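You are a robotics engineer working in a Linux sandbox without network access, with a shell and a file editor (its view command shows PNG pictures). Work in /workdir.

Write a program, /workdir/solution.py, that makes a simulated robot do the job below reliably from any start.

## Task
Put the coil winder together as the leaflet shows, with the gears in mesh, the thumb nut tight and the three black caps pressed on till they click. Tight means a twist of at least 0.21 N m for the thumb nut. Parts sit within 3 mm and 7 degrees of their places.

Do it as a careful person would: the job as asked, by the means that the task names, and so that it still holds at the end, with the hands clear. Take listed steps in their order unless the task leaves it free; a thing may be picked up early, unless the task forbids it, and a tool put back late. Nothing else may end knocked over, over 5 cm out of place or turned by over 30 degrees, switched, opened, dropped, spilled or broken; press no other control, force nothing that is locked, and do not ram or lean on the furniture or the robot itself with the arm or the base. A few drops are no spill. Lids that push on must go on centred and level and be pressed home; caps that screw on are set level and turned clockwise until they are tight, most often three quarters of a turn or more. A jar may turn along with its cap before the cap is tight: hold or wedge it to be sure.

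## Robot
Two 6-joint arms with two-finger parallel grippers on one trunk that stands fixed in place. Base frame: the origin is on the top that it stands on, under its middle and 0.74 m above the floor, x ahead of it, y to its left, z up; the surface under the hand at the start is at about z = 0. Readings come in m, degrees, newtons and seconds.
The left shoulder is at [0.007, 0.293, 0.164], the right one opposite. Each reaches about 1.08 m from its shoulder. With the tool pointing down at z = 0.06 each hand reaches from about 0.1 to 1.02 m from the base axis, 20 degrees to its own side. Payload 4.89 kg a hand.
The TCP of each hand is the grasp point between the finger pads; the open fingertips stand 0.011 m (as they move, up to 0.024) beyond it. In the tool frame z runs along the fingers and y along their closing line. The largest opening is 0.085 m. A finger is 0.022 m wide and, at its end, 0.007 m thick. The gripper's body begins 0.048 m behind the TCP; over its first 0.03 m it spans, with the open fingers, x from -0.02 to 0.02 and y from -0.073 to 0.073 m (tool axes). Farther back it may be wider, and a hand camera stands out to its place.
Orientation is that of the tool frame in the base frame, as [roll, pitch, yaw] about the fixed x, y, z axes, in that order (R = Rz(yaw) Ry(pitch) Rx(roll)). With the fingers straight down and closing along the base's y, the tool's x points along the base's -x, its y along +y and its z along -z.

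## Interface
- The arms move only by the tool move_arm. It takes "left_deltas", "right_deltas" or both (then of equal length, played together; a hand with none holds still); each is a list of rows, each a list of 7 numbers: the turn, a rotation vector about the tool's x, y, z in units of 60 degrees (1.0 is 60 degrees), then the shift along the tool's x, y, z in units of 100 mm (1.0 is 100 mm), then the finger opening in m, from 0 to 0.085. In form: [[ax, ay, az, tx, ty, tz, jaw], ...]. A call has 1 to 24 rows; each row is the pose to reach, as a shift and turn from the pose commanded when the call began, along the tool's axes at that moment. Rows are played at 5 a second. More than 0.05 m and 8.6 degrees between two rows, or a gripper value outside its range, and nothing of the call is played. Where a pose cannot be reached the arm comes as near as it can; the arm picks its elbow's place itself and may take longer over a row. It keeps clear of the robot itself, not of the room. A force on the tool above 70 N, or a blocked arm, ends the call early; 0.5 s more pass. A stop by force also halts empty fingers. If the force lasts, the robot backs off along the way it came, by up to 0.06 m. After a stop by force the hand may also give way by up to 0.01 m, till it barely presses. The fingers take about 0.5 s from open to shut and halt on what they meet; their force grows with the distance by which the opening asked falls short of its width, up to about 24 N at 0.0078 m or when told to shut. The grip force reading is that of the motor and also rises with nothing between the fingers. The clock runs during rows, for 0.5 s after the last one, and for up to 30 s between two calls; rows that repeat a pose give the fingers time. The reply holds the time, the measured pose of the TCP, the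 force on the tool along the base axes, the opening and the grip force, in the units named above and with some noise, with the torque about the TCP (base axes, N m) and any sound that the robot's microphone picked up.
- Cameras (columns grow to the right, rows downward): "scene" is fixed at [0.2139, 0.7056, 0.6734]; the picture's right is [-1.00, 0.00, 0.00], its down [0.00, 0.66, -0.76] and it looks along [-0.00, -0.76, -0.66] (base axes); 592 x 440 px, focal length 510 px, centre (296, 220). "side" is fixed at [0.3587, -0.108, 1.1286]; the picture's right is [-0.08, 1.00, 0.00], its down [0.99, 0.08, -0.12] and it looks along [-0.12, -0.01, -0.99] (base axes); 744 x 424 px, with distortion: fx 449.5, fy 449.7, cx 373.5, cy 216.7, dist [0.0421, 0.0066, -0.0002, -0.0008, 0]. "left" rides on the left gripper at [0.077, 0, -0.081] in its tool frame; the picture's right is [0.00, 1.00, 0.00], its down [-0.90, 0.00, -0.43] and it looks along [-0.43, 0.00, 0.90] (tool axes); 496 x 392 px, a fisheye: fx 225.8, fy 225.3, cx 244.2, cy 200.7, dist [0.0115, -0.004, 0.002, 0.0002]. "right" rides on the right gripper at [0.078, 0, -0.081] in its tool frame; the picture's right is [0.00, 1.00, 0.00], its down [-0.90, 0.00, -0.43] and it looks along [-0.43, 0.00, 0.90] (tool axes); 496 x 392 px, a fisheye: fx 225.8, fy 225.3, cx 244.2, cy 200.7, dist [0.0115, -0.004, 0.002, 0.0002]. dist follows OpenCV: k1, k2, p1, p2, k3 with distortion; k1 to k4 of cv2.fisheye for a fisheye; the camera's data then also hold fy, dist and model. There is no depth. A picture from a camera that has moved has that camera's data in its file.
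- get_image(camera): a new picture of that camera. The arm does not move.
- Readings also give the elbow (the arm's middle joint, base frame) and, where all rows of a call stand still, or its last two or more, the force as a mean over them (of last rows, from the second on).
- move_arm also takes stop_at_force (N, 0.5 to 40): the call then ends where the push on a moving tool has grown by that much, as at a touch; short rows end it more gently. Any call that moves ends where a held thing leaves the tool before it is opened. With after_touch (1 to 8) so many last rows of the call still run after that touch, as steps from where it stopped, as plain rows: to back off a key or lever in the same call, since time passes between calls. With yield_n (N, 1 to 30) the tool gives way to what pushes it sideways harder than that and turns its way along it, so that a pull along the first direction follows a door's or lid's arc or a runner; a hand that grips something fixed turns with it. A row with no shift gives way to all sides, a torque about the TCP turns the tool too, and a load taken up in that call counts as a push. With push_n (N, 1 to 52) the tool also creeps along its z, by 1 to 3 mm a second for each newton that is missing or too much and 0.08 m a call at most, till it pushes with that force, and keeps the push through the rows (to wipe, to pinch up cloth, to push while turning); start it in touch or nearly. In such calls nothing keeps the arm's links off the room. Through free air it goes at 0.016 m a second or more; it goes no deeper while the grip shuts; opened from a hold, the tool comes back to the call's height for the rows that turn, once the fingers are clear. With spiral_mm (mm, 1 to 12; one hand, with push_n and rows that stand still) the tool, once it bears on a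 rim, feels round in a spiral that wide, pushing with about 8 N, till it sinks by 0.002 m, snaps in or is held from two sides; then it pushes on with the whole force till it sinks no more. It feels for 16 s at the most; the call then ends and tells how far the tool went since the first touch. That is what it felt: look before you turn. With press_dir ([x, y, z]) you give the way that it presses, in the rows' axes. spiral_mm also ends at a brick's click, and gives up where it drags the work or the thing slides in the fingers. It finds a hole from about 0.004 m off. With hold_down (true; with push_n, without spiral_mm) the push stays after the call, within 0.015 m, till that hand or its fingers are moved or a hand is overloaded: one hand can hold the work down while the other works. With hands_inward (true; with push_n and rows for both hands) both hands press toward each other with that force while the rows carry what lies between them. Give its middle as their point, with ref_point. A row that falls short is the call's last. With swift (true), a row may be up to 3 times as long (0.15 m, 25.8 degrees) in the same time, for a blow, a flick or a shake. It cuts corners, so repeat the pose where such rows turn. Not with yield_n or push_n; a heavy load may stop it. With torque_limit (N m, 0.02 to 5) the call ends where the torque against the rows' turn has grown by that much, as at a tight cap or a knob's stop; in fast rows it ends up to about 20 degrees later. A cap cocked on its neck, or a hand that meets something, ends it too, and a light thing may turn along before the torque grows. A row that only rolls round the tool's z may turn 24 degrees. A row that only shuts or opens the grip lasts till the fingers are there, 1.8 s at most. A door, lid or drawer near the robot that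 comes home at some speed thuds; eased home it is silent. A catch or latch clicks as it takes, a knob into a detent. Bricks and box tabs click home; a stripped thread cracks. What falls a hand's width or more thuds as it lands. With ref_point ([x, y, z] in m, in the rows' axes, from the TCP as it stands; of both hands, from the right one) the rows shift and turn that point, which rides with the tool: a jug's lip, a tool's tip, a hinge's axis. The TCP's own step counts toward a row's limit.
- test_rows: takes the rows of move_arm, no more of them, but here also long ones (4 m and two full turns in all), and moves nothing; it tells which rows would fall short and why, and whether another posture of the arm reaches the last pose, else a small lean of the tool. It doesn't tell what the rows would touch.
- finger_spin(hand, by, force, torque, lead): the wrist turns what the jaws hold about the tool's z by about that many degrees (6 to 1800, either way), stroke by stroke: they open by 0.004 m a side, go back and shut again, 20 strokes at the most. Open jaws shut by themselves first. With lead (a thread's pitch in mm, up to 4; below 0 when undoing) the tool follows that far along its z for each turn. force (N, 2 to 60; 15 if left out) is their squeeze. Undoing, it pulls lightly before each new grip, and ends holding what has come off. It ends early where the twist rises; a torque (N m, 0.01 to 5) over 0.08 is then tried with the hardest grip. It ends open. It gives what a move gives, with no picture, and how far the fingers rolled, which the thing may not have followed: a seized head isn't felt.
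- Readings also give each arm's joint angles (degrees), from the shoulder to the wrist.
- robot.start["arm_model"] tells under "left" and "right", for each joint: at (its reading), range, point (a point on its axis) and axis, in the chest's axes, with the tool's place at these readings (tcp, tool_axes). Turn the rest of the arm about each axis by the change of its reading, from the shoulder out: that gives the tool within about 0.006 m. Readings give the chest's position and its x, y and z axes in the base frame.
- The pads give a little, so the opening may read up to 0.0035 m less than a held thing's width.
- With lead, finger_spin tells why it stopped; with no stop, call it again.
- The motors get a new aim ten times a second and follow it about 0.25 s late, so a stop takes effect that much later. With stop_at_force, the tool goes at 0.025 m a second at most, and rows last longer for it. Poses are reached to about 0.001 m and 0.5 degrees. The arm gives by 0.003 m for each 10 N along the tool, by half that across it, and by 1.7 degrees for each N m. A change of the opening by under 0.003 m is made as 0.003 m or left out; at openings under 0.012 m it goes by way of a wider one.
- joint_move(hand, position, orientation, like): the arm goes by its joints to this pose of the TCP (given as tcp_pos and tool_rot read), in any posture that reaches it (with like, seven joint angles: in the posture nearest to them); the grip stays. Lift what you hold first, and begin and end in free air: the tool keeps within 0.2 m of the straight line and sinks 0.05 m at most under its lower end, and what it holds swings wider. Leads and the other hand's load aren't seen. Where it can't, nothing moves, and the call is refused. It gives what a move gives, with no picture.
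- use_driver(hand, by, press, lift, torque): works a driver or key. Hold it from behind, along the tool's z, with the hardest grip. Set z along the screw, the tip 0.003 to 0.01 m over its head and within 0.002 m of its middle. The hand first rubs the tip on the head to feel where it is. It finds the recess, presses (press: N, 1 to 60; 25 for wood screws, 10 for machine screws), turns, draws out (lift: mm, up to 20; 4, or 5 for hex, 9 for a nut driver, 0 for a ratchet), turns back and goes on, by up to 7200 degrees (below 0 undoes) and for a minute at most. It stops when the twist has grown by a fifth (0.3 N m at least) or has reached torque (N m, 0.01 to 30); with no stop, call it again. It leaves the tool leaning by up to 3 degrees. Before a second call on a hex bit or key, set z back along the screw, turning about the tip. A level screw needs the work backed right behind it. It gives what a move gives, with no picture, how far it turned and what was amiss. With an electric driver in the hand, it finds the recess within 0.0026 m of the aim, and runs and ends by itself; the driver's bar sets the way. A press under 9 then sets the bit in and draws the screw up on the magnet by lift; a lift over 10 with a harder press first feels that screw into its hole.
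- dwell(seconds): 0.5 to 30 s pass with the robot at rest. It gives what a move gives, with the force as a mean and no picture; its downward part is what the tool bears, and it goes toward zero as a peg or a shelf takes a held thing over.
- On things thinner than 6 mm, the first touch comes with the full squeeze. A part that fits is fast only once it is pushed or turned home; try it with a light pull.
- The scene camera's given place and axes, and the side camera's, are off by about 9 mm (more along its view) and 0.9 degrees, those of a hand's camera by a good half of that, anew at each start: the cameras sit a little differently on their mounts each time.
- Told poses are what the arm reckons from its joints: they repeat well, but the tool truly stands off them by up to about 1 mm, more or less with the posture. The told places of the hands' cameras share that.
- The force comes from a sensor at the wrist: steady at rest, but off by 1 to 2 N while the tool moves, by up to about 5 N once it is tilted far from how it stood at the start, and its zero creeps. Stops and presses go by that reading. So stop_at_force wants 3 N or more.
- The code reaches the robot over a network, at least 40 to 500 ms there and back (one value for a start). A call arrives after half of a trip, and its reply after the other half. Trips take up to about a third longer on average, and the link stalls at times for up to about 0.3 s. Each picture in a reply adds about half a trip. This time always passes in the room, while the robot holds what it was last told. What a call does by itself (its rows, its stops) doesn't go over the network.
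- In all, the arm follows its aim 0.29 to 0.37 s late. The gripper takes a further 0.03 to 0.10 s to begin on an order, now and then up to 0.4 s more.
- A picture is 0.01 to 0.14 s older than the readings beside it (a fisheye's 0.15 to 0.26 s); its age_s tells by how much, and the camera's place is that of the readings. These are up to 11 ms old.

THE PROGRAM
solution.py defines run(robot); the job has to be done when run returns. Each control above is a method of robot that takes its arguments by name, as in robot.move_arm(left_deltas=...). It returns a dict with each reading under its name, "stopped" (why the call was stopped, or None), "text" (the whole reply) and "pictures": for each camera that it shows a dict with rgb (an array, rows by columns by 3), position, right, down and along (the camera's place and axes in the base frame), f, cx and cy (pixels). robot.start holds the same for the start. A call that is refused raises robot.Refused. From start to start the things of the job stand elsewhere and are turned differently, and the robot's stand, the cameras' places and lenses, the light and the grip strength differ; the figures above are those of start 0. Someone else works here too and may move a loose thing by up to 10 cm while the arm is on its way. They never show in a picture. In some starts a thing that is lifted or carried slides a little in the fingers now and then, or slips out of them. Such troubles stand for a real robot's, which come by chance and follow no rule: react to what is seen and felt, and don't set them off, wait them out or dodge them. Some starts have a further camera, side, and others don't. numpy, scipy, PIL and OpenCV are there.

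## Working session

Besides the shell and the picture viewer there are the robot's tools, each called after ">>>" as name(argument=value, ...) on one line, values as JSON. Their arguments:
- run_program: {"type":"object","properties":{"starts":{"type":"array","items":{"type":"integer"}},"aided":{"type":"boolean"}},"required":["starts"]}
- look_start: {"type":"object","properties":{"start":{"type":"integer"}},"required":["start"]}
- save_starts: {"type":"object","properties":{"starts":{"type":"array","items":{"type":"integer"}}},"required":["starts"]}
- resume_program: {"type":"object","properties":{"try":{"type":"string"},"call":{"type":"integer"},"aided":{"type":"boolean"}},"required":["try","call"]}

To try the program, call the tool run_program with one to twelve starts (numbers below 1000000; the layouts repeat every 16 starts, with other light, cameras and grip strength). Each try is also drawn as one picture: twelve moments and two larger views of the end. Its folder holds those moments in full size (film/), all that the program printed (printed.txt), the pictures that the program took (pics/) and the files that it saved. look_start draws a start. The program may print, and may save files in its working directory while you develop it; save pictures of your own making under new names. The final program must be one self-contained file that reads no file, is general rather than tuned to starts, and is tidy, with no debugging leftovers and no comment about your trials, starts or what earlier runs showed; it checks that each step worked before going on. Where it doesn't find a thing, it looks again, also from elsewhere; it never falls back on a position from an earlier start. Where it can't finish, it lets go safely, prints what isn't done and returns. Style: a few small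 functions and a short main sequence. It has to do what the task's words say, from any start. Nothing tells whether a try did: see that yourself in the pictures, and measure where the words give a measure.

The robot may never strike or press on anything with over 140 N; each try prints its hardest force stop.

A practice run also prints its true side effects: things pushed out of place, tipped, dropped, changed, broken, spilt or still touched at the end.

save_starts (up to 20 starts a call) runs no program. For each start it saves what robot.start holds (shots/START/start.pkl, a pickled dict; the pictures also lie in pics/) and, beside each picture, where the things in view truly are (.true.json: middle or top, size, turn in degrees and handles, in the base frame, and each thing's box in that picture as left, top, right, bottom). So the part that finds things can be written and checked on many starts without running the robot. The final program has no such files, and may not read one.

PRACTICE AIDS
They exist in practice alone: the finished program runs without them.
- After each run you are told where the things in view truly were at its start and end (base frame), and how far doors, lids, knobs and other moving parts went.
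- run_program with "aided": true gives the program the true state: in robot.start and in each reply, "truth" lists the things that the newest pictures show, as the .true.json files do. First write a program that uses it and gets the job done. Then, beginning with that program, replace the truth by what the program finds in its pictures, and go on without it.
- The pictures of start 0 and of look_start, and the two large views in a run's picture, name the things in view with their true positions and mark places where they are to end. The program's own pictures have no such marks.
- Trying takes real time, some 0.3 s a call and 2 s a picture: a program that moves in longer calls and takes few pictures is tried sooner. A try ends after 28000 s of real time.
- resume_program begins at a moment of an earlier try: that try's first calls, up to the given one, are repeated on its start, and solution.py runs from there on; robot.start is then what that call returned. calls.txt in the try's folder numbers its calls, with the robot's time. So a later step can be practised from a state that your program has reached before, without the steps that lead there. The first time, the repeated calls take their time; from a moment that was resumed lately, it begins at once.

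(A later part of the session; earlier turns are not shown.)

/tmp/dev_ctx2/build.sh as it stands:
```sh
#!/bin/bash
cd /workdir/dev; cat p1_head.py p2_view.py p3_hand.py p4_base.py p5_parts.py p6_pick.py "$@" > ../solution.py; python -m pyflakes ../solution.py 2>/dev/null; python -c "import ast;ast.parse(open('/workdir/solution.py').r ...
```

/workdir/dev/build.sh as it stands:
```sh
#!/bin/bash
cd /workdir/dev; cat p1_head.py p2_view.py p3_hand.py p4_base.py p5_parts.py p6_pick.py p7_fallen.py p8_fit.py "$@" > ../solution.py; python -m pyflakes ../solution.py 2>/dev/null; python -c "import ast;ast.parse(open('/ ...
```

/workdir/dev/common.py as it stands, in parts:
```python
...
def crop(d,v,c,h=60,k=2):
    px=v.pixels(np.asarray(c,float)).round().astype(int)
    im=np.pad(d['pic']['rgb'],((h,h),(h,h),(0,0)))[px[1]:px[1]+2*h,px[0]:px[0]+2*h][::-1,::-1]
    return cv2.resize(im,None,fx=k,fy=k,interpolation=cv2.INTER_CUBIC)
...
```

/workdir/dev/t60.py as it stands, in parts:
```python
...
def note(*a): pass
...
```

View /workdir/v/ends41.png

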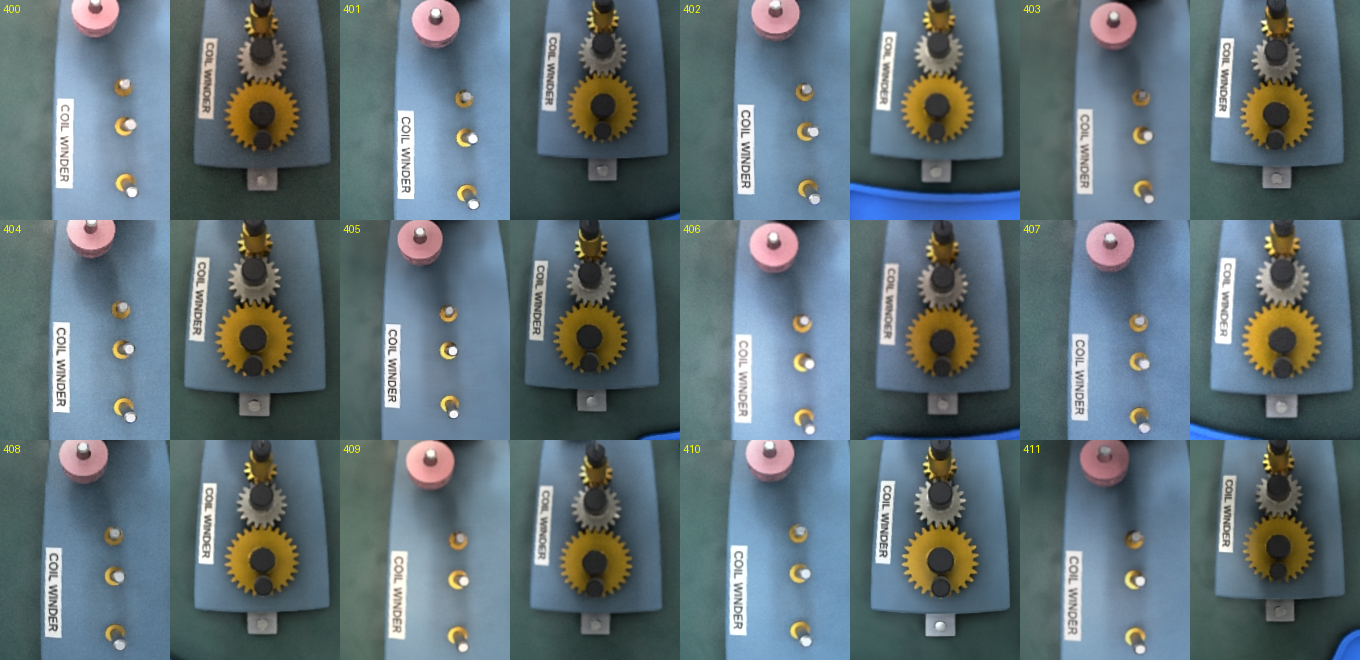

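```bash
cd /workdir/dev; cat > sheet2.py <<'EOF'
import sys, glob, json, numpy as np
from PIL import Image, ImageDraw
tiles=[]
for run in sorted(glob.glob(f'/workdir/runs/{sys.argv[1]}')):
    f=sorted(glob.glob(f'{run}/pics/*_left.png'),key=lambda f:int(f.split('/')[-1].split('_')[0]))[-1]
    t=Image.open(f).convert('RGB').crop((170,205,280,345)).rotate(180).resize((220,280),Image.BICUBIC); ImageDraw.Draw(t).text((3,3),run[-3:],fill=(255,255,0)); tiles.append(np.array(t))
while len(tiles)%6: tiles.append(tiles[0]*0)
Image.fromarray(np.vstack([np.hstack(tiles[i:i+6]) for i in range(0,len(tiles),6)])).save(sys.argv[2])
EOF
python sheet2.py '041_*' /workdir/v/stack41.png; ./build.sh spy.py
```

```text
(no output)
```

View /workdir/v/stack41.png

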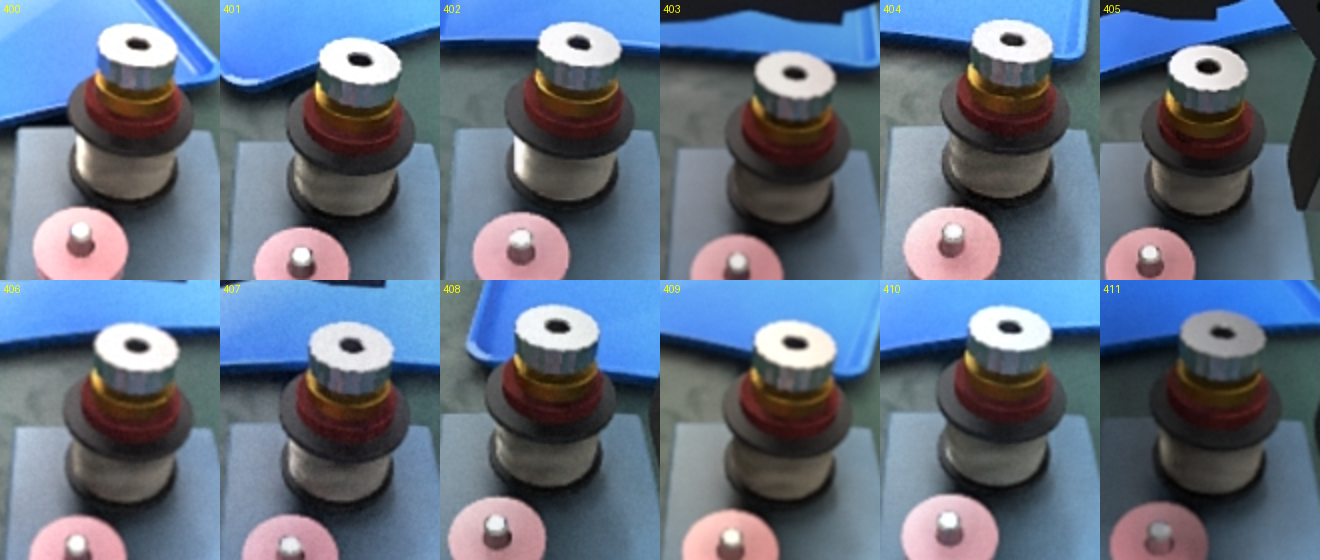

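>>> run_program(starts=[407,323,324,325,326,327,328,329], aided=true)

```text
start 407: the program ran to its end; ended at 1362 s after 693 calls; force stops 0; side effects: none; picture: runs/042_start407/film.png
truly, at the start (base frame, m): brake pad middle [0.257, 0.364, 0.008], turned -88.0 degrees; brake pad middle [0.411, 0.28, 0.008], turned -88.0 degrees; wire spool middle [0.402, 0.365, 0.024], turned -88.0 degrees; pressure plate middle [0.336, 0.277, 0.008], turned -88.0 degrees; guide pulley middle [0.261, 0.274, 0.011], turned -88.0 degrees; chuck pinion middle [0.226, -0.192, 0.022], turned -97.0 degrees; idler gear middle [0.219, -0.282, 0.014], turned -97.0 degrees; crank gear middle [0.355, -0.289, 0.023], turned -97.0 degrees; winding mandrel middle [0.477, -0.079, 0.032], turned -59.0 degrees; thumb nut middle [0.327, 0.367, 0.012], turned -88.0 degrees; push cap middle [0.296, -0.196, 0.011], turned -97.0 degrees; push cap middle [0.284, -0.25, 0.011], turned -97.0 degrees; push cap middle [0.361, -0.205, 0.011], turned -97.0 degrees; leaflet middle [0.673, -0.005, 0.133], turned -91.0 degrees; mandrel holder middle [0.477, -0.079, 0.009], turned -59.0 degrees; spool parts tray middle [0.334, 0.322, 0.008], turned -88.0 degrees
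truly, at the end (base frame, m): brake pad middle [0.327, 0.128, 0.018], turned -13.0 degrees; brake pad middle [0.327, 0.128, 0.065], turned 23.0 degrees; wire spool middle [0.327, 0.128, 0.041], turned 17.0 degrees; pressure plate middle [0.327, 0.129, 0.073], turned 30.0 degrees; guide pulley middle [0.305, 0.066, 0.042], turned 44.0 degrees; chuck pinion middle [0.327, 0.014, 0.034], turned 155.0 degrees; idler gear middle [0.327, -0.016, 0.026], turned -42.0 degrees; crank gear middle [0.327, -0.061, 0.035], turned -90.0 degrees; winding mandrel middle [0.327, 0.014, 0.065], turned -8.0 degrees; thumb nut middle [0.327, 0.128, 0.085], turned -93.0 degrees; push cap middle [0.327, -0.061, 0.044], turned -52.0 degrees; push cap middle [0.305, 0.066, 0.057], turned -45.0 degrees; push cap middle [0.327, -0.016, 0.044], turned -43.0 degrees; spool parts tray middle [0.334, 0.322, 0.008], turned -88.0 degrees; gear tray middle [0.294, -0.251, 0.008], turned -97.0 degrees; mandrel holder middle [0.477, -0.079, 0.009], turned -59.0 degrees
thumb nut: it did not go on
chuck pinion: stopped in row 6 (right hand): the held thing left the tool; the commanded pose is now the measured one
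chuck pinion: the fingers did not get hold of it

start 323: the program ran to its end; ended at 988 s after 532 calls; force stops 0; side effects: none; picture: runs/042_start323/film.png
truly, at the start (base frame, m): brake pad middle [0.234, 0.424, 0.008], turned -99.0 degrees; brake pad middle [0.368, 0.311, 0.008], turned -99.0 degrees; wire spool middle [0.376, 0.396, 0.024], turned -99.0 degrees; pressure plate middle [0.294, 0.323, 0.008], turned -99.0 degrees; guide pulley middle [0.22, 0.335, 0.011], turned -99.0 degrees; chuck pinion middle [0.25, -0.289, 0.022], turned -68.0 degrees; idler gear middle [0.288, -0.37, 0.014], turned -68.0 degrees; crank gear middle [0.41, -0.311, 0.023], turned -68.0 degrees; winding mandrel middle [0.478, 0.023, 0.032], turned -130.0 degrees; thumb nut middle [0.303, 0.413, 0.012], turned -99.0 degrees; push cap middle [0.313, -0.258, 0.011], turned -68.0 degrees; push cap middle [0.329, -0.311, 0.011], turned -68.0 degrees; push cap middle [0.373, -0.234, 0.011], turned -68.0 degrees; leaflet middle [0.644, 0.05, 0.133], turned -89.0 degrees; spool parts tray middle [0.301, 0.368, 0.008], turned -99.0 degrees; mandrel holder middle [0.477, 0.023, 0.009], turned -130.0 degrees
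truly, at the end (base frame, m): brake pad middle [0.327, 0.128, 0.065], turned 105.0 degrees; brake pad middle [0.327, 0.128, 0.018], turned 12.0 degrees; wire spool middle [0.327, 0.128, 0.041], turned -5.0 degrees; pressure plate middle [0.327, 0.128, 0.073], turned 23.0 degrees; guide pulley middle [0.305, 0.066, 0.042], turned 132.0 degrees; chuck pinion middle [0.327, 0.014, 0.034], turned -36.0 degrees; idler gear middle [0.327, -0.017, 0.026], turned 3.0 degrees; crank gear middle [0.327, -0.061, 0.035], turned -90.0 degrees; winding mandrel middle [0.327, 0.014, 0.065], turned -85.0 degrees; thumb nut middle [0.327, 0.128, 0.085], turned -173.0 degrees; push cap middle [0.327, -0.061, 0.044], turned -15.0 degrees; push cap middle [0.305, 0.066, 0.057], turned 0.0 degrees; push cap middle [0.327, -0.017, 0.044], turned -9.0 degrees; gear tray middle [0.338, -0.307, 0.008], turned -68.0 degrees; spool parts tray middle [0.301, 0.368, 0.008], turned -99.0 degrees; small carton middle [0.707, 0.46, 0.045], turned -84.0 degrees

start 324: the program ran to its end; ended at 994 s after 554 calls; force stops 0; side effects: none; picture: runs/042_start324/film.png
truly, at the start (base frame, m): brake pad middle [0.235, 0.424, 0.008], turned -105.0 degrees; brake pad middle [0.356, 0.298, 0.008], turned -105.0 degrees; wire spool middle [0.373, 0.382, 0.024], turned -105.0 degrees; pressure plate middle [0.284, 0.318, 0.008], turned -105.0 degrees; guide pulley middle [0.211, 0.337, 0.011], turned -105.0 degrees; chuck pinion middle [0.21, -0.266, 0.022], turned -75.0 degrees; idler gear middle [0.238, -0.351, 0.014], turned -75.0 degrees; crank gear middle [0.366, -0.307, 0.023], turned -75.0 degrees; winding mandrel middle [0.439, -0.099, 0.032], turned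 -63.0 degrees; thumb nut middle [0.302, 0.406, 0.012], turned -105.0 degrees; push cap middle [0.277, -0.243, 0.011], turned -75.0 degrees; push cap middle [0.286, -0.297, 0.011], turned -75.0 degrees; push cap middle [0.339, -0.226, 0.011], turned -75.0 degrees; small carton middle [0.707, 0.46, 0.045], turned -84.0 degrees; mandrel holder middle [0.439, -0.099, 0.009], turned -63.0 degrees; leaflet middle [0.68, 0.119, 0.133], turned -90.0 degrees
truly, at the end (base frame, m): brake pad middle [0.327, 0.128, 0.018], turned 48.0 degrees; brake pad middle [0.327, 0.128, 0.065], turned 8.0 degrees; wire spool middle [0.327, 0.128, 0.041], turned -9.0 degrees; pressure plate middle [0.327, 0.128, 0.073], turned 12.0 degrees; guide pulley middle [0.305, 0.066, 0.042], turned 123.0 degrees; chuck pinion middle [0.327, 0.014, 0.034], turned -39.0 degrees; idler gear middle [0.327, -0.017, 0.026], turned -17.0 degrees; crank gear middle [0.327, -0.061, 0.035], turned -90.0 degrees; winding mandrel middle [0.327, 0.014, 0.065], turned -14.0 degrees; thumb nut middle [0.327, 0.128, 0.085], turned 125.0 degrees; push cap middle [0.305, 0.066, 0.057], turned -24.0 degrees; push cap middle [0.327, -0.017, 0.044], turned -40.0 degrees; push cap middle [0.327, -0.061, 0.044], turned -21.0 degrees; spool parts tray middle [0.295, 0.361, 0.008], turned -105.0 degrees; gear tray middle [0.296, -0.295, 0.008], turned -75.0 degrees; mandrel holder middle [0.439, -0.099, 0.009], turned -63.0 degrees

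start 325: the program ran to its end; ended at 1388 s after 701 calls; force stops 0; side effects: none; picture: runs/042_start325/film.png
truly, at the start (base frame, m): brake pad middle [0.222, 0.274, 0.008], turned -63.0 degrees; brake pad middle [0.397, 0.26, 0.008], turned -63.0 degrees; wire spool middle [0.354, 0.334, 0.024], turned -63.0 degrees; pressure plate middle [0.33, 0.227, 0.008], turned -63.0 degrees; guide pulley middle [0.263, 0.193, 0.011], turned -63.0 degrees; chuck pinion middle [0.409, -0.308, 0.022], turned -91.0 degrees; idler gear middle [0.412, -0.398, 0.014], turned -91.0 degrees; crank gear middle [0.547, -0.391, 0.023], turned -91.0 degrees; winding mandrel middle [0.441, -0.166, 0.032], turned -56.0 degrees; thumb nut middle [0.285, 0.305, 0.012], turned -63.0 degrees; push cap middle [0.479, -0.305, 0.011], turned -91.0 degrees; push cap middle [0.473, -0.36, 0.011], turned -91.0 degrees; push cap middle [0.544, -0.306, 0.011], turned -91.0 degrees; mandrel holder middle [0.441, -0.166, 0.009], turned -56.0 degrees; leaflet middle [0.642, 0.003, 0.133], turned -84.0 degrees; gear tray middle [0.483, -0.36, 0.008], turned -91.0 degrees
truly, at the end (base frame, m): brake pad middle [0.317, 0.033, 0.081], turned 59.0 degrees; brake pad middle [0.327, 0.028, 0.018], turned 51.0 degrees; wire spool middle [0.327, 0.028, 0.042], turned 42.0 degrees; pressure plate middle [0.33, 0.227, 0.008], turned -63.0 degrees; guide pulley middle [0.263, 0.193, 0.011], turned -63.0 degrees; chuck pinion middle [0.409, -0.308, 0.022], turned -91.0 degrees; idler gear middle [0.412, -0.398, 0.014], turned -91.0 degrees; crank gear middle [0.547, -0.391, 0.023], turned -91.0 degrees; winding mandrel middle [0.441, -0.166, 0.032], turned -56.0 degrees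; thumb nut middle [0.285, 0.305, 0.012], turned -63.0 degrees; push cap middle [0.479, -0.305, 0.011], turned -91.0 degrees; push cap middle [0.473, -0.36, 0.011], turned -91.0 degrees; push cap middle [0.544, -0.306, 0.011], turned -91.0 degrees; spool parts tray middle [0.31, 0.267, 0.008], turned -63.0 degrees; mandrel holder middle [0.441, -0.166, 0.009], turned -56.0 degrees; gear tray middle [0.483, -0.36, 0.008], turned -91.0 degrees
brake pad: it was not found
brake pad: it was not found
brake pad: it was not found
brake pad: it was not found
brake pad: it was not found
brake pad: it was not found
brake pad: it was not found
brake pad: it was not found
brake pad: it was not found
brake pad: it was not found
brake pad: it was not found
the brake pad could not be fitted; not done: brake pad, pressure plate, thumb nut, guide pulley, chuck pinion, idler gear, crank gear, cap, cap, cap, mandrel

start 326: the program ran to its end; ended at 1107 s after 527 calls; force stops 0; side effects: none; picture: runs/042_start326/film.png
truly, at the start (base frame, m): brake pad middle [0.211, 0.346, 0.008], turned -80.0 degrees; brake pad middle [0.374, 0.283, 0.008], turned -80.0 degrees; wire spool middle [0.354, 0.366, 0.024], turned -80.0 degrees; pressure plate middle [0.3, 0.27, 0.008], turned -80.0 degrees; guide pulley middle [0.226, 0.258, 0.011], turned -80.0 degrees; chuck pinion middle [0.262, -0.255, 0.022], turned -88.0 degrees; idler gear middle [0.271, -0.345, 0.014], turned -88.0 degrees; crank gear middle [0.405, -0.33, 0.023], turned -88.0 degrees; winding mandrel middle [0.452, -0.009, 0.032], turned -110.0 degrees; thumb nut middle [0.28, 0.358, 0.012], turned -80.0 degrees; push cap middle [0.332, -0.248, 0.011], turned -88.0 degrees; push cap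 middle [0.329, -0.303, 0.011], turned -88.0 degrees; push cap middle [0.397, -0.245, 0.011], turned -88.0 degrees; leaflet middle [0.615, 0.004, 0.133], turned -94.0 degrees; small carton middle [0.657, 0.41, 0.045], turned -84.0 degrees; mandrel holder middle [0.451, -0.009, 0.009], turned -110.0 degrees
truly, at the end (base frame, m): brake pad middle [0.277, 0.078, 0.018], turned 121.0 degrees; brake pad middle [0.277, 0.078, 0.066], turned 31.0 degrees; wire spool middle [0.277, 0.078, 0.042], turned 18.0 degrees; pressure plate middle [0.277, 0.078, 0.073], turned 9.0 degrees; guide pulley middle [0.255, 0.016, 0.042], turned 94.0 degrees; chuck pinion middle [0.277, -0.036, 0.034], turned -53.0 degrees; idler gear middle [0.277, -0.066, 0.026], turned -23.0 degrees; crank gear middle [0.277, -0.111, 0.035], turned -90.0 degrees; winding mandrel middle [0.277, -0.036, 0.065], turned -66.0 degrees; thumb nut middle [0.277, 0.078, 0.085], turned -77.0 degrees; push cap middle [0.277, -0.067, 0.044], turned -25.0 degrees; push cap middle [0.255, 0.016, 0.057], turned -22.0 degrees; push cap middle [0.277, -0.111, 0.044], turned -24.0 degrees; gear tray middle [0.339, -0.302, 0.008], turned -88.0 degrees; spool parts tray middle [0.292, 0.315, 0.008], turned -80.0 degrees; small carton middle [0.657, 0.41, 0.045], turned -84.0 degrees

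start 327: the program ran to its end; ended at 1045 s after 479 calls; force stops 0; side effects: none; picture: runs/042_start327/film.png
truly, at the start (base frame, m): brake pad middle [0.257, 0.364, 0.008], turned -88.0 degrees; brake pad middle [0.411, 0.28, 0.008], turned -88.0 degrees; wire spool middle [0.402, 0.365, 0.024], turned -88.0 degrees; pressure plate middle [0.336, 0.277, 0.008], turned -88.0 degrees; guide pulley middle [0.261, 0.274, 0.011], turned -88.0 degrees; chuck pinion middle [0.226, -0.192, 0.022], turned -97.0 degrees; idler gear middle [0.219, -0.282, 0.014], turned -97.0 degrees; crank gear middle [0.355, -0.289, 0.023], turned -97.0 degrees; winding mandrel middle [0.477, -0.079, 0.032], turned -59.0 degrees; thumb nut middle [0.327, 0.367, 0.012], turned -88.0 degrees; push cap middle [0.296, -0.196, 0.011], turned -97.0 degrees; push cap middle [0.284, -0.25, 0.011], turned -97.0 degrees; push cap middle [0.361, -0.205, 0.011], turned -97.0 degrees; leaflet middle [0.673, -0.005, 0.133], turned -91.0 degrees; mandrel holder middle [0.477, -0.079, 0.009], turned -59.0 degrees; small carton middle [0.707, 0.46, 0.045], turned -84.0 degrees
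truly, at the end (base frame, m): brake pad middle [0.327, 0.128, 0.018], turned 36.0 degrees; brake pad middle [0.327, 0.128, 0.065], turned 23.0 degrees; wire spool middle [0.327, 0.128, 0.041], turned 13.0 degrees; pressure plate middle [0.327, 0.128, 0.073], turned 29.0 degrees; guide pulley middle [0.305, 0.066, 0.042], turned 93.0 degrees; chuck pinion middle [0.327, 0.014, 0.034], turned -85.0 degrees; idler gear middle [0.327, -0.017, 0.026], turned -60.0 degrees; crank gear middle [0.327, -0.061, 0.035], turned -89.0 degrees; winding mandrel middle [0.327, 0.014, 0.065], turned -9.0 degrees; thumb nut middle [0.327, 0.128, 0.085], turned -157.0 degrees; push cap middle [0.327, -0.016, 0.044], turned -52.0 degrees; push cap middle [0.305, 0.066, 0.057], turned -23.0 degrees; push cap middle [0.327, -0.061, 0.044], turned -43.0 degrees; spool parts tray middle [0.334, 0.322, 0.008], turned -88.0 degrees; gear tray middle [0.294, -0.251, 0.008], turned -97.0 degrees; mandrel holder middle [0.477, -0.079, 0.009], turned -59.0 degrees

start 328: the program ran to its end; ended at 1145 s after 608 calls; force stops 0; side effects: none; picture: runs/042_start328/film.png
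truly, at the start (base frame, m): brake pad middle [0.351, 0.354, 0.008], turned -96.0 degrees; brake pad middle [0.49, 0.248, 0.008], turned -96.0 degrees; wire spool middle [0.494, 0.333, 0.024], turned -96.0 degrees; pressure plate middle [0.415, 0.256, 0.008], turned -96.0 degrees; guide pulley middle [0.341, 0.264, 0.011], turned -96.0 degrees; chuck pinion middle [0.25, -0.22, 0.022], turned -112.0 degrees; idler gear middle [0.221, -0.305, 0.014], turned -112.0 degrees; crank gear middle [0.35, -0.347, 0.023], turned -112.0 degrees; winding mandrel middle [0.485, -0.095, 0.032], turned -70.0 degrees; thumb nut middle [0.42, 0.346, 0.012], turned -96.0 degrees; push cap middle [0.317, -0.241, 0.011], turned -112.0 degrees; push cap middle [0.292, -0.29, 0.011], turned -112.0 degrees; push cap middle [0.377, -0.266, 0.011], turned -112.0 degrees; small carton middle [0.707, 0.46, 0.045], turned -84.0 degrees; spool parts tray middle [0.42, 0.301, 0.008], turned -96.0 degrees; mandrel holder middle [0.485, -0.095, 0.009], turned -70.0 degrees
truly, at the end (base frame, m): brake pad middle [0.327, 0.128, 0.018], turned 9.0 degrees; brake pad middle [0.327, 0.128, 0.065], turned 15.0 degrees; wire spool middle [0.327, 0.128, 0.041], turned 15.0 degrees; pressure plate middle [0.327, 0.128, 0.073], turned 15.0 degrees; guide pulley middle [0.305, 0.066, 0.042], turned 23.0 degrees; chuck pinion middle [0.327, 0.014, 0.034], turned -65.0 degrees; idler gear middle [0.327, -0.017, 0.026], turned -79.0 degrees; crank gear middle [0.327, -0.061, 0.035], turned -90.0 degrees; winding mandrel middle [0.327, 0.014, 0.065], turned -18.0 degrees; thumb nut middle [0.327, 0.128, 0.085], turned -174.0 degrees; push cap middle [0.305, 0.066, 0.057], turned -69.0 degrees; push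 cap middle [0.327, -0.061, 0.044], turned -52.0 degrees; push cap middle [0.327, -0.016, 0.044], turned -65.0 degrees; spool parts tray middle [0.42, 0.301, 0.008], turned -96.0 degrees; gear tray middle [0.301, -0.294, 0.008], turned -112.0 degrees; mandrel holder middle [0.485, -0.095, 0.009], turned -70.0 degrees
spool: stopped in row 3 (left hand): the held thing left the tool; the commanded pose is now the measured one
chuck pinion: stopped in row 6 (right hand): the held thing left the tool; the commanded pose is now the measured one
chuck pinion: stopped in row 3 (right hand): the held thing left the tool; the commanded pose is now the measured one
idler gear: it is not in the hand

start 329: the program ran to its end; ended at 1079 s after 506 calls; force stops 0; side effects: none; picture: runs/042_start329/film.png
truly, at the start (base frame, m): brake pad middle [0.246, 0.416, 0.008], turned -110.0 degrees; brake pad middle [0.355, 0.279, 0.008], turned -110.0 degrees; wire spool middle [0.38, 0.36, 0.024], turned -110.0 degrees; pressure plate middle [0.285, 0.305, 0.008], turned -110.0 degrees; guide pulley middle [0.214, 0.331, 0.011], turned -110.0 degrees; chuck pinion middle [0.3, -0.252, 0.022], turned -91.0 degrees; idler gear middle [0.303, -0.342, 0.014], turned -91.0 degrees; crank gear middle [0.438, -0.336, 0.023], turned -91.0 degrees; winding mandrel middle [0.447, 0.046, 0.032], turned -64.0 degrees; thumb nut middle [0.311, 0.391, 0.012], turned -110.0 degrees; push cap middle [0.37, -0.249, 0.011], turned -91.0 degrees; push cap middle [0.364, -0.304, 0.011], turned -91.0 degrees; push cap middle [0.435, -0.25, 0.011], turned -91.0 degrees; small carton middle [0.707, 0.46, 0.045], turned -84.0 degrees; spool parts tray middle [0.3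, 0.347, 0.008], turned -110.0 degrees; leaflet middle [0.661, -0.067, 0.133], turned -90.0 degrees
truly, at the end (base frame, m): brake pad middle [0.327, 0.129, 0.018], turned -6.0 degrees; brake pad middle [0.327, 0.128, 0.065], turned 6.0 degrees; wire spool middle [0.327, 0.128, 0.041], turned -13.0 degrees; pressure plate middle [0.327, 0.128, 0.073], turned 41.0 degrees; guide pulley middle [0.305, 0.066, 0.042], turned 22.0 degrees; chuck pinion middle [0.327, 0.014, 0.034], turned -45.0 degrees; idler gear middle [0.327, -0.016, 0.026], turned -6.0 degrees; crank gear middle [0.327, -0.061, 0.035], turned -89.0 degrees; winding mandrel middle [0.327, 0.014, 0.065], turned -24.0 degrees; thumb nut middle [0.327, 0.128, 0.085], turned -159.0 degrees; push cap middle [0.327, -0.016, 0.044], turned -30.0 degrees; push cap middle [0.327, -0.061, 0.044], turned -23.0 degrees; push cap middle [0.305, 0.066, 0.057], turned -25.0 degrees; gear tray middle [0.374, -0.304, 0.008], turned -91.0 degrees; spool parts tray middle [0.3, 0.347, 0.008], turned -110.0 degrees; leaflet middle [0.661, -0.067, 0.133], turned -90.0 degrees
```

```bash
cd /workdir; ls; ls dev; wc -l dev/*.py | tail -30; grep -c "note(" solution.py; ls runs | tail -15
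```

```text
dev
pics
runs
shots
solution.py
start0
v
T.pkl
ba.py
ba2.py
ba3.py
build.sh
cal0.pkl
cal7.pkl
cases.py
common.py
crank_rows.pkl
drops.py
e1.py
e2.py
e3.py
e4.py
e5.py
e6.py
e7.py
e8.py
e9.py
ed.py
final.sh
final_v1.py
geo.py
kin.py
lib0.py
lib1.py
lie.py
nn.py
notes.sh
offline.py
old3
p1_head.py
p2_view.py
p3_hand.py
p4_base.py
p5_parts.py
p6_pick.py
p7_fallen.py
p8_fit.py
plan.py
prof.py
resume.py
sheet.py
sheet2.py
show.py
show.sh
slip.py
spy.py
t1.py
t10.py
t11.py
t12.py
t13.py
t14.py
t15.py
t16.py
t17.py
t18.py
t19.py
t2.py
t20.py
t21.py
t22.py
t23.py
t24.py
t25.py
t26.py
t27.py
t28.py
t29.py
t3.py
t30.py
t31.py
t32.py
t33.py
t34.py
t35.py
t36.py
t37.py
t38.py
t39.py
t4.py
t40.py
t41.py
t42.py
t43.py
t44.py
t45.py
t46.py
t47.py
t48.py
t49.py
t5.py
t50.py
t51.py
t52.py
t53.py
t54.py
t55.py
t56.py
t57.py
t58.py
t59.py
t6.py
t60.py
t7.py
t70.py
t71.py
t72.py
t8.py
t9.py
unused.py
walls.py
    21 dev/t42.py
    18 dev/t43.py
    26 dev/t44.py
    19 dev/t45.py
    17 dev/t46.py
    14 dev/t47.py
    18 dev/t48.py
    18 dev/t49.py
    20 dev/t5.py
     9 dev/t50.py
    25 dev/t51.py
    13 dev/t52.py
    15 dev/t53.py
    17 dev/t54.py
     6 dev/t55.py
    10 dev/t56.py
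    13 dev/t57.py
     7 dev/t58.py
    13 dev/t59.py
    25 dev/t6.py
    10 dev/t60.py
    11 dev/t7.py
    17 dev/t70.py
    10 dev/t71.py
     5 dev/t72.py
    24 dev/t8.py
    32 dev/t9.py
    15 dev/unused.py
    20 dev/walls.py
  4571 total
23
041_start405
041_start406
041_start407
041_start408
041_start409
041_start410
041_start411
042_start323
042_start324
042_start325
042_start326
042_start327
042_start328
042_start329
042_start407
```

```bash
cd /workdir/dev && cat p8_fit.py
```

```text
# ---------------------------------------------------------------- fitting parts

SPOOL_POST = (-0.0976, 0.0, 0.088)            # tips of the posts on the base
PULLEY_POST = (-0.0356, -0.022, 0.059)
PINION_POST = (0.0162, 0.0, 0.030)
IDLER_POST = (0.0467, 0.0, 0.046)
CRANK_POST = (0.0912, 0.0, 0.046)
CHUCK = (0.0162, 0.0, 0.0518)
TABS = ((-0.146, 0.0, 0.005), (0.146, 0.0, 0.005))
TIGHT = 0.24                                  # N m, a little over what the nut needs


@dataclass
class Step:
    part: Part
    post: tuple
    seat: float                   # height of the part's foot once it is set on
    finish: object = None         # what has to be done to it then


def over(hand, step, z, yaw):
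    """Where the TCP has to be for the held part's foot to stand over its post at this height."""
    return at_height(hand.on_base(step.post), z) - tool(yaw, hand.slant).apply(hand.load)


def line_up(hand, step):
    yaw = wrap(hand.base[3] - hand.askew)
    carry(hand, over(hand, step, step.post[2] + 0.012, yaw), yaw, hand.slant)


def mesh(hand, step):
    """Turns a gear to and fro under a light push until its teeth have dropped between its neighbour's."""
    yaw = hand.yaw
    for aside in (20, -20, 25, -25, 25, -25):
        if hand.foot[2] > step.seat + 0.007:
            hand.move(hand.pos, yaw + aside, pace=0.35, push_n=3)
            note("foot", round(hand.foot[2], 4))
    hand.touch(over(hand, step, step.seat - 0.003, hand.yaw))
    if hand.foot[2] > step.seat + 0.007:
        raise Trouble("its teeth did not mesh")
    if step.part is CRANK:
        hand.move(over(hand, step, hand.foot[2] + 0.0005, yaw), yaw, pace=0.5)


def lower(hand, step):
    """Slides the held part down its post, feeling for the bore if it bears on the tip, and lets it go."""
    entered = max(step.post[2] - 0.005, step.seat + 0.0015)
    goal = over(hand, step, step.seat - 0.003, hand.yaw)
    hand.touch(at_height(goal, max(goal[2], step.post[2] - 0.045)), hand.slant)
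    note("foot", round(hand.foot[2], 4), "seat", step.seat)
    for width in (4, 8):
        if hand.foot[2] > entered:
            hand.still(push_n=8, spiral_mm=width, press_dir=hand.rot.inv().apply(-UP).tolist())
            note("foot", round(hand.foot[2], 4))
    if hand.foot[2] > entered:
        raise Trouble("it did not go on")
    if step.part in (IDLER, CRANK):
        mesh(hand, step)
    release(hand)


def height_in(view, step, post):
    """The height of the part's foot on its post as this picture shows it, or None."""
    part = step.part
    if part in (CAP, MANDREL):
        dark = min(painted(ring(view, at_height(post, step.seat), radius, z), "black").mean()
                   for radius, z in ((0.004, part.face - 0.006), (0.003, part.face)))
        note("on post", round(dark, 2))
        return step.seat if dark > 0.75 else None
    if part.lobes:
        sights = [(teeth(view, part, at_height(post, z)), z) for z in np.arange(step.seat - 0.002, post[2], 0.001)]
        note("on post", np.round(max(sights), 4), "seat", step.seat)
        return max(sights)[1] if max(sights)[0] > 23 else None
    sights = []
    for z in np.arange(step.seat - 0.008 * (part is NUT), post[2] + 0.001, 0.003):
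        pose, _, share = settle(view, part.rims, np.r_[post[:2], z, 0.0], (2.5, 1.5), (0.0005, 0.0005, 0.002, 0.001))
        face = ring(view, pose, 0.7 * part.radius, part.face)
        own, glare = painted(face, part.paint), face.min(1) > 200
        if share > (0.5 if part is SPOOL else 0.25) and own.mean() > 0.3 and (own | glare).mean() > 0.8 - 0.3 * share:
            sights.append((share, pose[2]))
    note("on post", np.round(max(sights, default=(0, 0)), 4), "seat", step.seat)
    return max(sights, default=(0.0, None))[1]


def on_post(hand, step):
    """The height of the part's foot on its post, or None; shiny parts get a second look against glare."""
    post = hand.on_base(step.post)
    above = at_height(post, max(post[2] + 0.045 + 0.02 * (step.part in (SPOOL, MANDREL)), 0.11))
    hand.jaw = OPEN
    if abs(hand.lean) > 2:
        back_out(hand)
    for askew in (180,) if step.part.paint == "black" else (180, 130):
        hand.travel(above, hand.base[3] + askew, height=above[2] if apart(above, hand.pos) < 0.01 else CLEAR)
        height = height_in(hand.look(), step, post)
        if height:
            return height


def retake(hand, step, height):
    take(hand, step.part, at_height(hand.on_base(step.post), height), hand.base[3] + 180, 0.0)


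def spin(hand, step, by, torque):
    """Turns the nut clockwise; tells whether the twist rose to this torque."""
    hand.move(at_height(hand.on_base(step.post), hand.pos[2]))
    stopped = hand.read(hand.robot.finger_spin(hand=hand.side, by=by, force=24, torque=torque, lead=1.5))
    if stopped and "torque asked" not in stopped:
        raise Trouble(stopped)
    return bool(stopped)


def tighten(hand, step, height):
    """Spins the nut down its thread until the wrist feels the twist, nips it up and feels the twist once more."""
    retake(hand, step, height)
    hand.part, hand.jaw = None, NUT.width + 0.014
    tight = any(spin(hand, step, 1800, TIGHT) for _ in range(5))
    tight = tight and (spin(hand, step, 300, 0.4) or spin(hand, step, 240, TIGHT))
    release(hand)
    if not tight or (on_post(hand, step) or 1.0) > 0.0805:
        raise Trouble("it is not tight")


def press(hand, step, height):
    """Presses the cap with shut fingertips, harder and harder until it clicks."""
    hand.grip(0.0)
    top = at_height(hand.on_base(step.post), height + CAP.face + fingertips(0.0))
    hand.go(top + 0.008 * UP)
    hand.touch(top - 0.004 * UP)
    note("cap top off", round(hand.pos[2] - top[2], 4))
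    for force in (15, 30, 48):
        if not hand.clicks:
            hand.still(7, push_n=force)
    note("cap top off", round(hand.pos[2] - top[2], 4), hand.clicks)
    hand.rise(hand.pos[2] + LIFT)
    if not hand.clicks:
        raise Trouble("it did not click")


STEPS = [Step(PAD, SPOOL_POST, 0.014), Step(SPOOL, SPOOL_POST, 0.022), Step(PAD, SPOOL_POST, 0.062),
         Step(PLATE, SPOOL_POST, 0.070), Step(NUT, SPOOL_POST, 0.0854, tighten), Step(PULLEY, PULLEY_POST, 0.035),
         Step(PINION, PINION_POST, 0.0158), Step(IDLER, IDLER_POST, 0.0158), Step(CRANK, CRANK_POST, 0.0158),
         Step(CAP, PULLEY_POST, 0.051, press), Step(CAP, IDLER_POST, 0.0385, press),
         Step(CAP, CRANK_POST, 0.0385, press), Step(MANDREL, CHUCK, 0.037)]


def map_winder(hand, done):
    """Notes the posts with their washers, the tabs and the parts that are on so far as things in the way."""
    posts = (SPOOL_POST, PULLEY_POST, PINION_POST, IDLER_POST, CRANK_POST)
    columns = [(post, 0.004, post[2]) for post in posts] + [(post, 0.008, 0.016) for post in posts]
    columns += [(tab, 0.016, tab[2]) for tab in TABS]
    columns += [((u, -0.045, 0.0), 0.009, DECK) for u in np.arange(0.03, 0.1, 0.01)]
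    columns += [(step.post, radius, min(step.seat + top, 0.094)) for step in done for radius, _, top in step.part.body]
    columns += [(np.add(step.post, [0.018, 0, 0]), 0.008, 0.054) for step in done if step.part is CRANK]
    hand.columns.update(enumerate((*hand.on_base(place)[:2], radius, top) for place, radius, top in columns))


def let_go(hand):
    """Sets down what the hand still holds and comes clear."""
    if hand.part and hand.holds:
        hand.mishap = put_down(hand)
    else:
        release(hand)
        back_out(hand)


def fit(hand, step):
    """Does one step of the leaflet, going by what the hand's camera shows on the post after each move."""
    hand.clicks, hand.mishap = 0, None
    for attempt in range(12):
        try:
            if hand.part or hand.pos[2] < 0.1 or abs(hand.lean) > 2:
                let_go(hand)
            height = on_post(hand, step) if attempt else None
            if height is None:
                if attempt and hand.mishap is None:
                    hand.mishap = hand.pos
                pick(hand, step.part)
                line_up(hand, step)
                lower(hand, step)
            elif height > step.seat + (0.006 if step.part.lobes else 0.011):
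                retake(hand, step, height)
                lower(hand, step)
            else:
                return step.finish and step.finish(hand, step, height)
        except (Trouble, hand.robot.Refused) as trouble:
            print(f"{step.part.name}: {trouble}")
            note("TROUBLE", step.part.name, trouble)
            hand.mishap = hand.pos
    raise Trouble(f"the {step.part.name} could not be fitted")


def withdraw(hand):
    try:
        if hand.part or hand.pos[2] < 0.1:
            let_go(hand)
        hand.park()
    except (Trouble, hand.robot.Refused) as trouble:
        print(f"the {hand.side} hand could not be parked: {trouble}")


def run(robot):
    left, right = Hand(robot, "left"), Hand(robot, "right")
    done = []
    try:
        for hand, other in ((right, left), (left, right)):
            other.park()
            find_base(hand)
        for step in STEPS:
            robot.tag = step.part.name
            note("STEP", step.part.name)
            hand, other = (left, right) if step.part in (PAD, SPOOL, PLATE, NUT, PULLEY) else (right, left)
            other.park()
            map_winder(hand, done)
            fit(hand, step)
            done.append(step)
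    except (Trouble, robot.Refused) as trouble:
        print(f"{trouble}; not done:", ", ".join(step.part.name for step in STEPS[len(done):]))
        note("GAVE UP", trouble)
    withdraw(left)
    withdraw(right)
```

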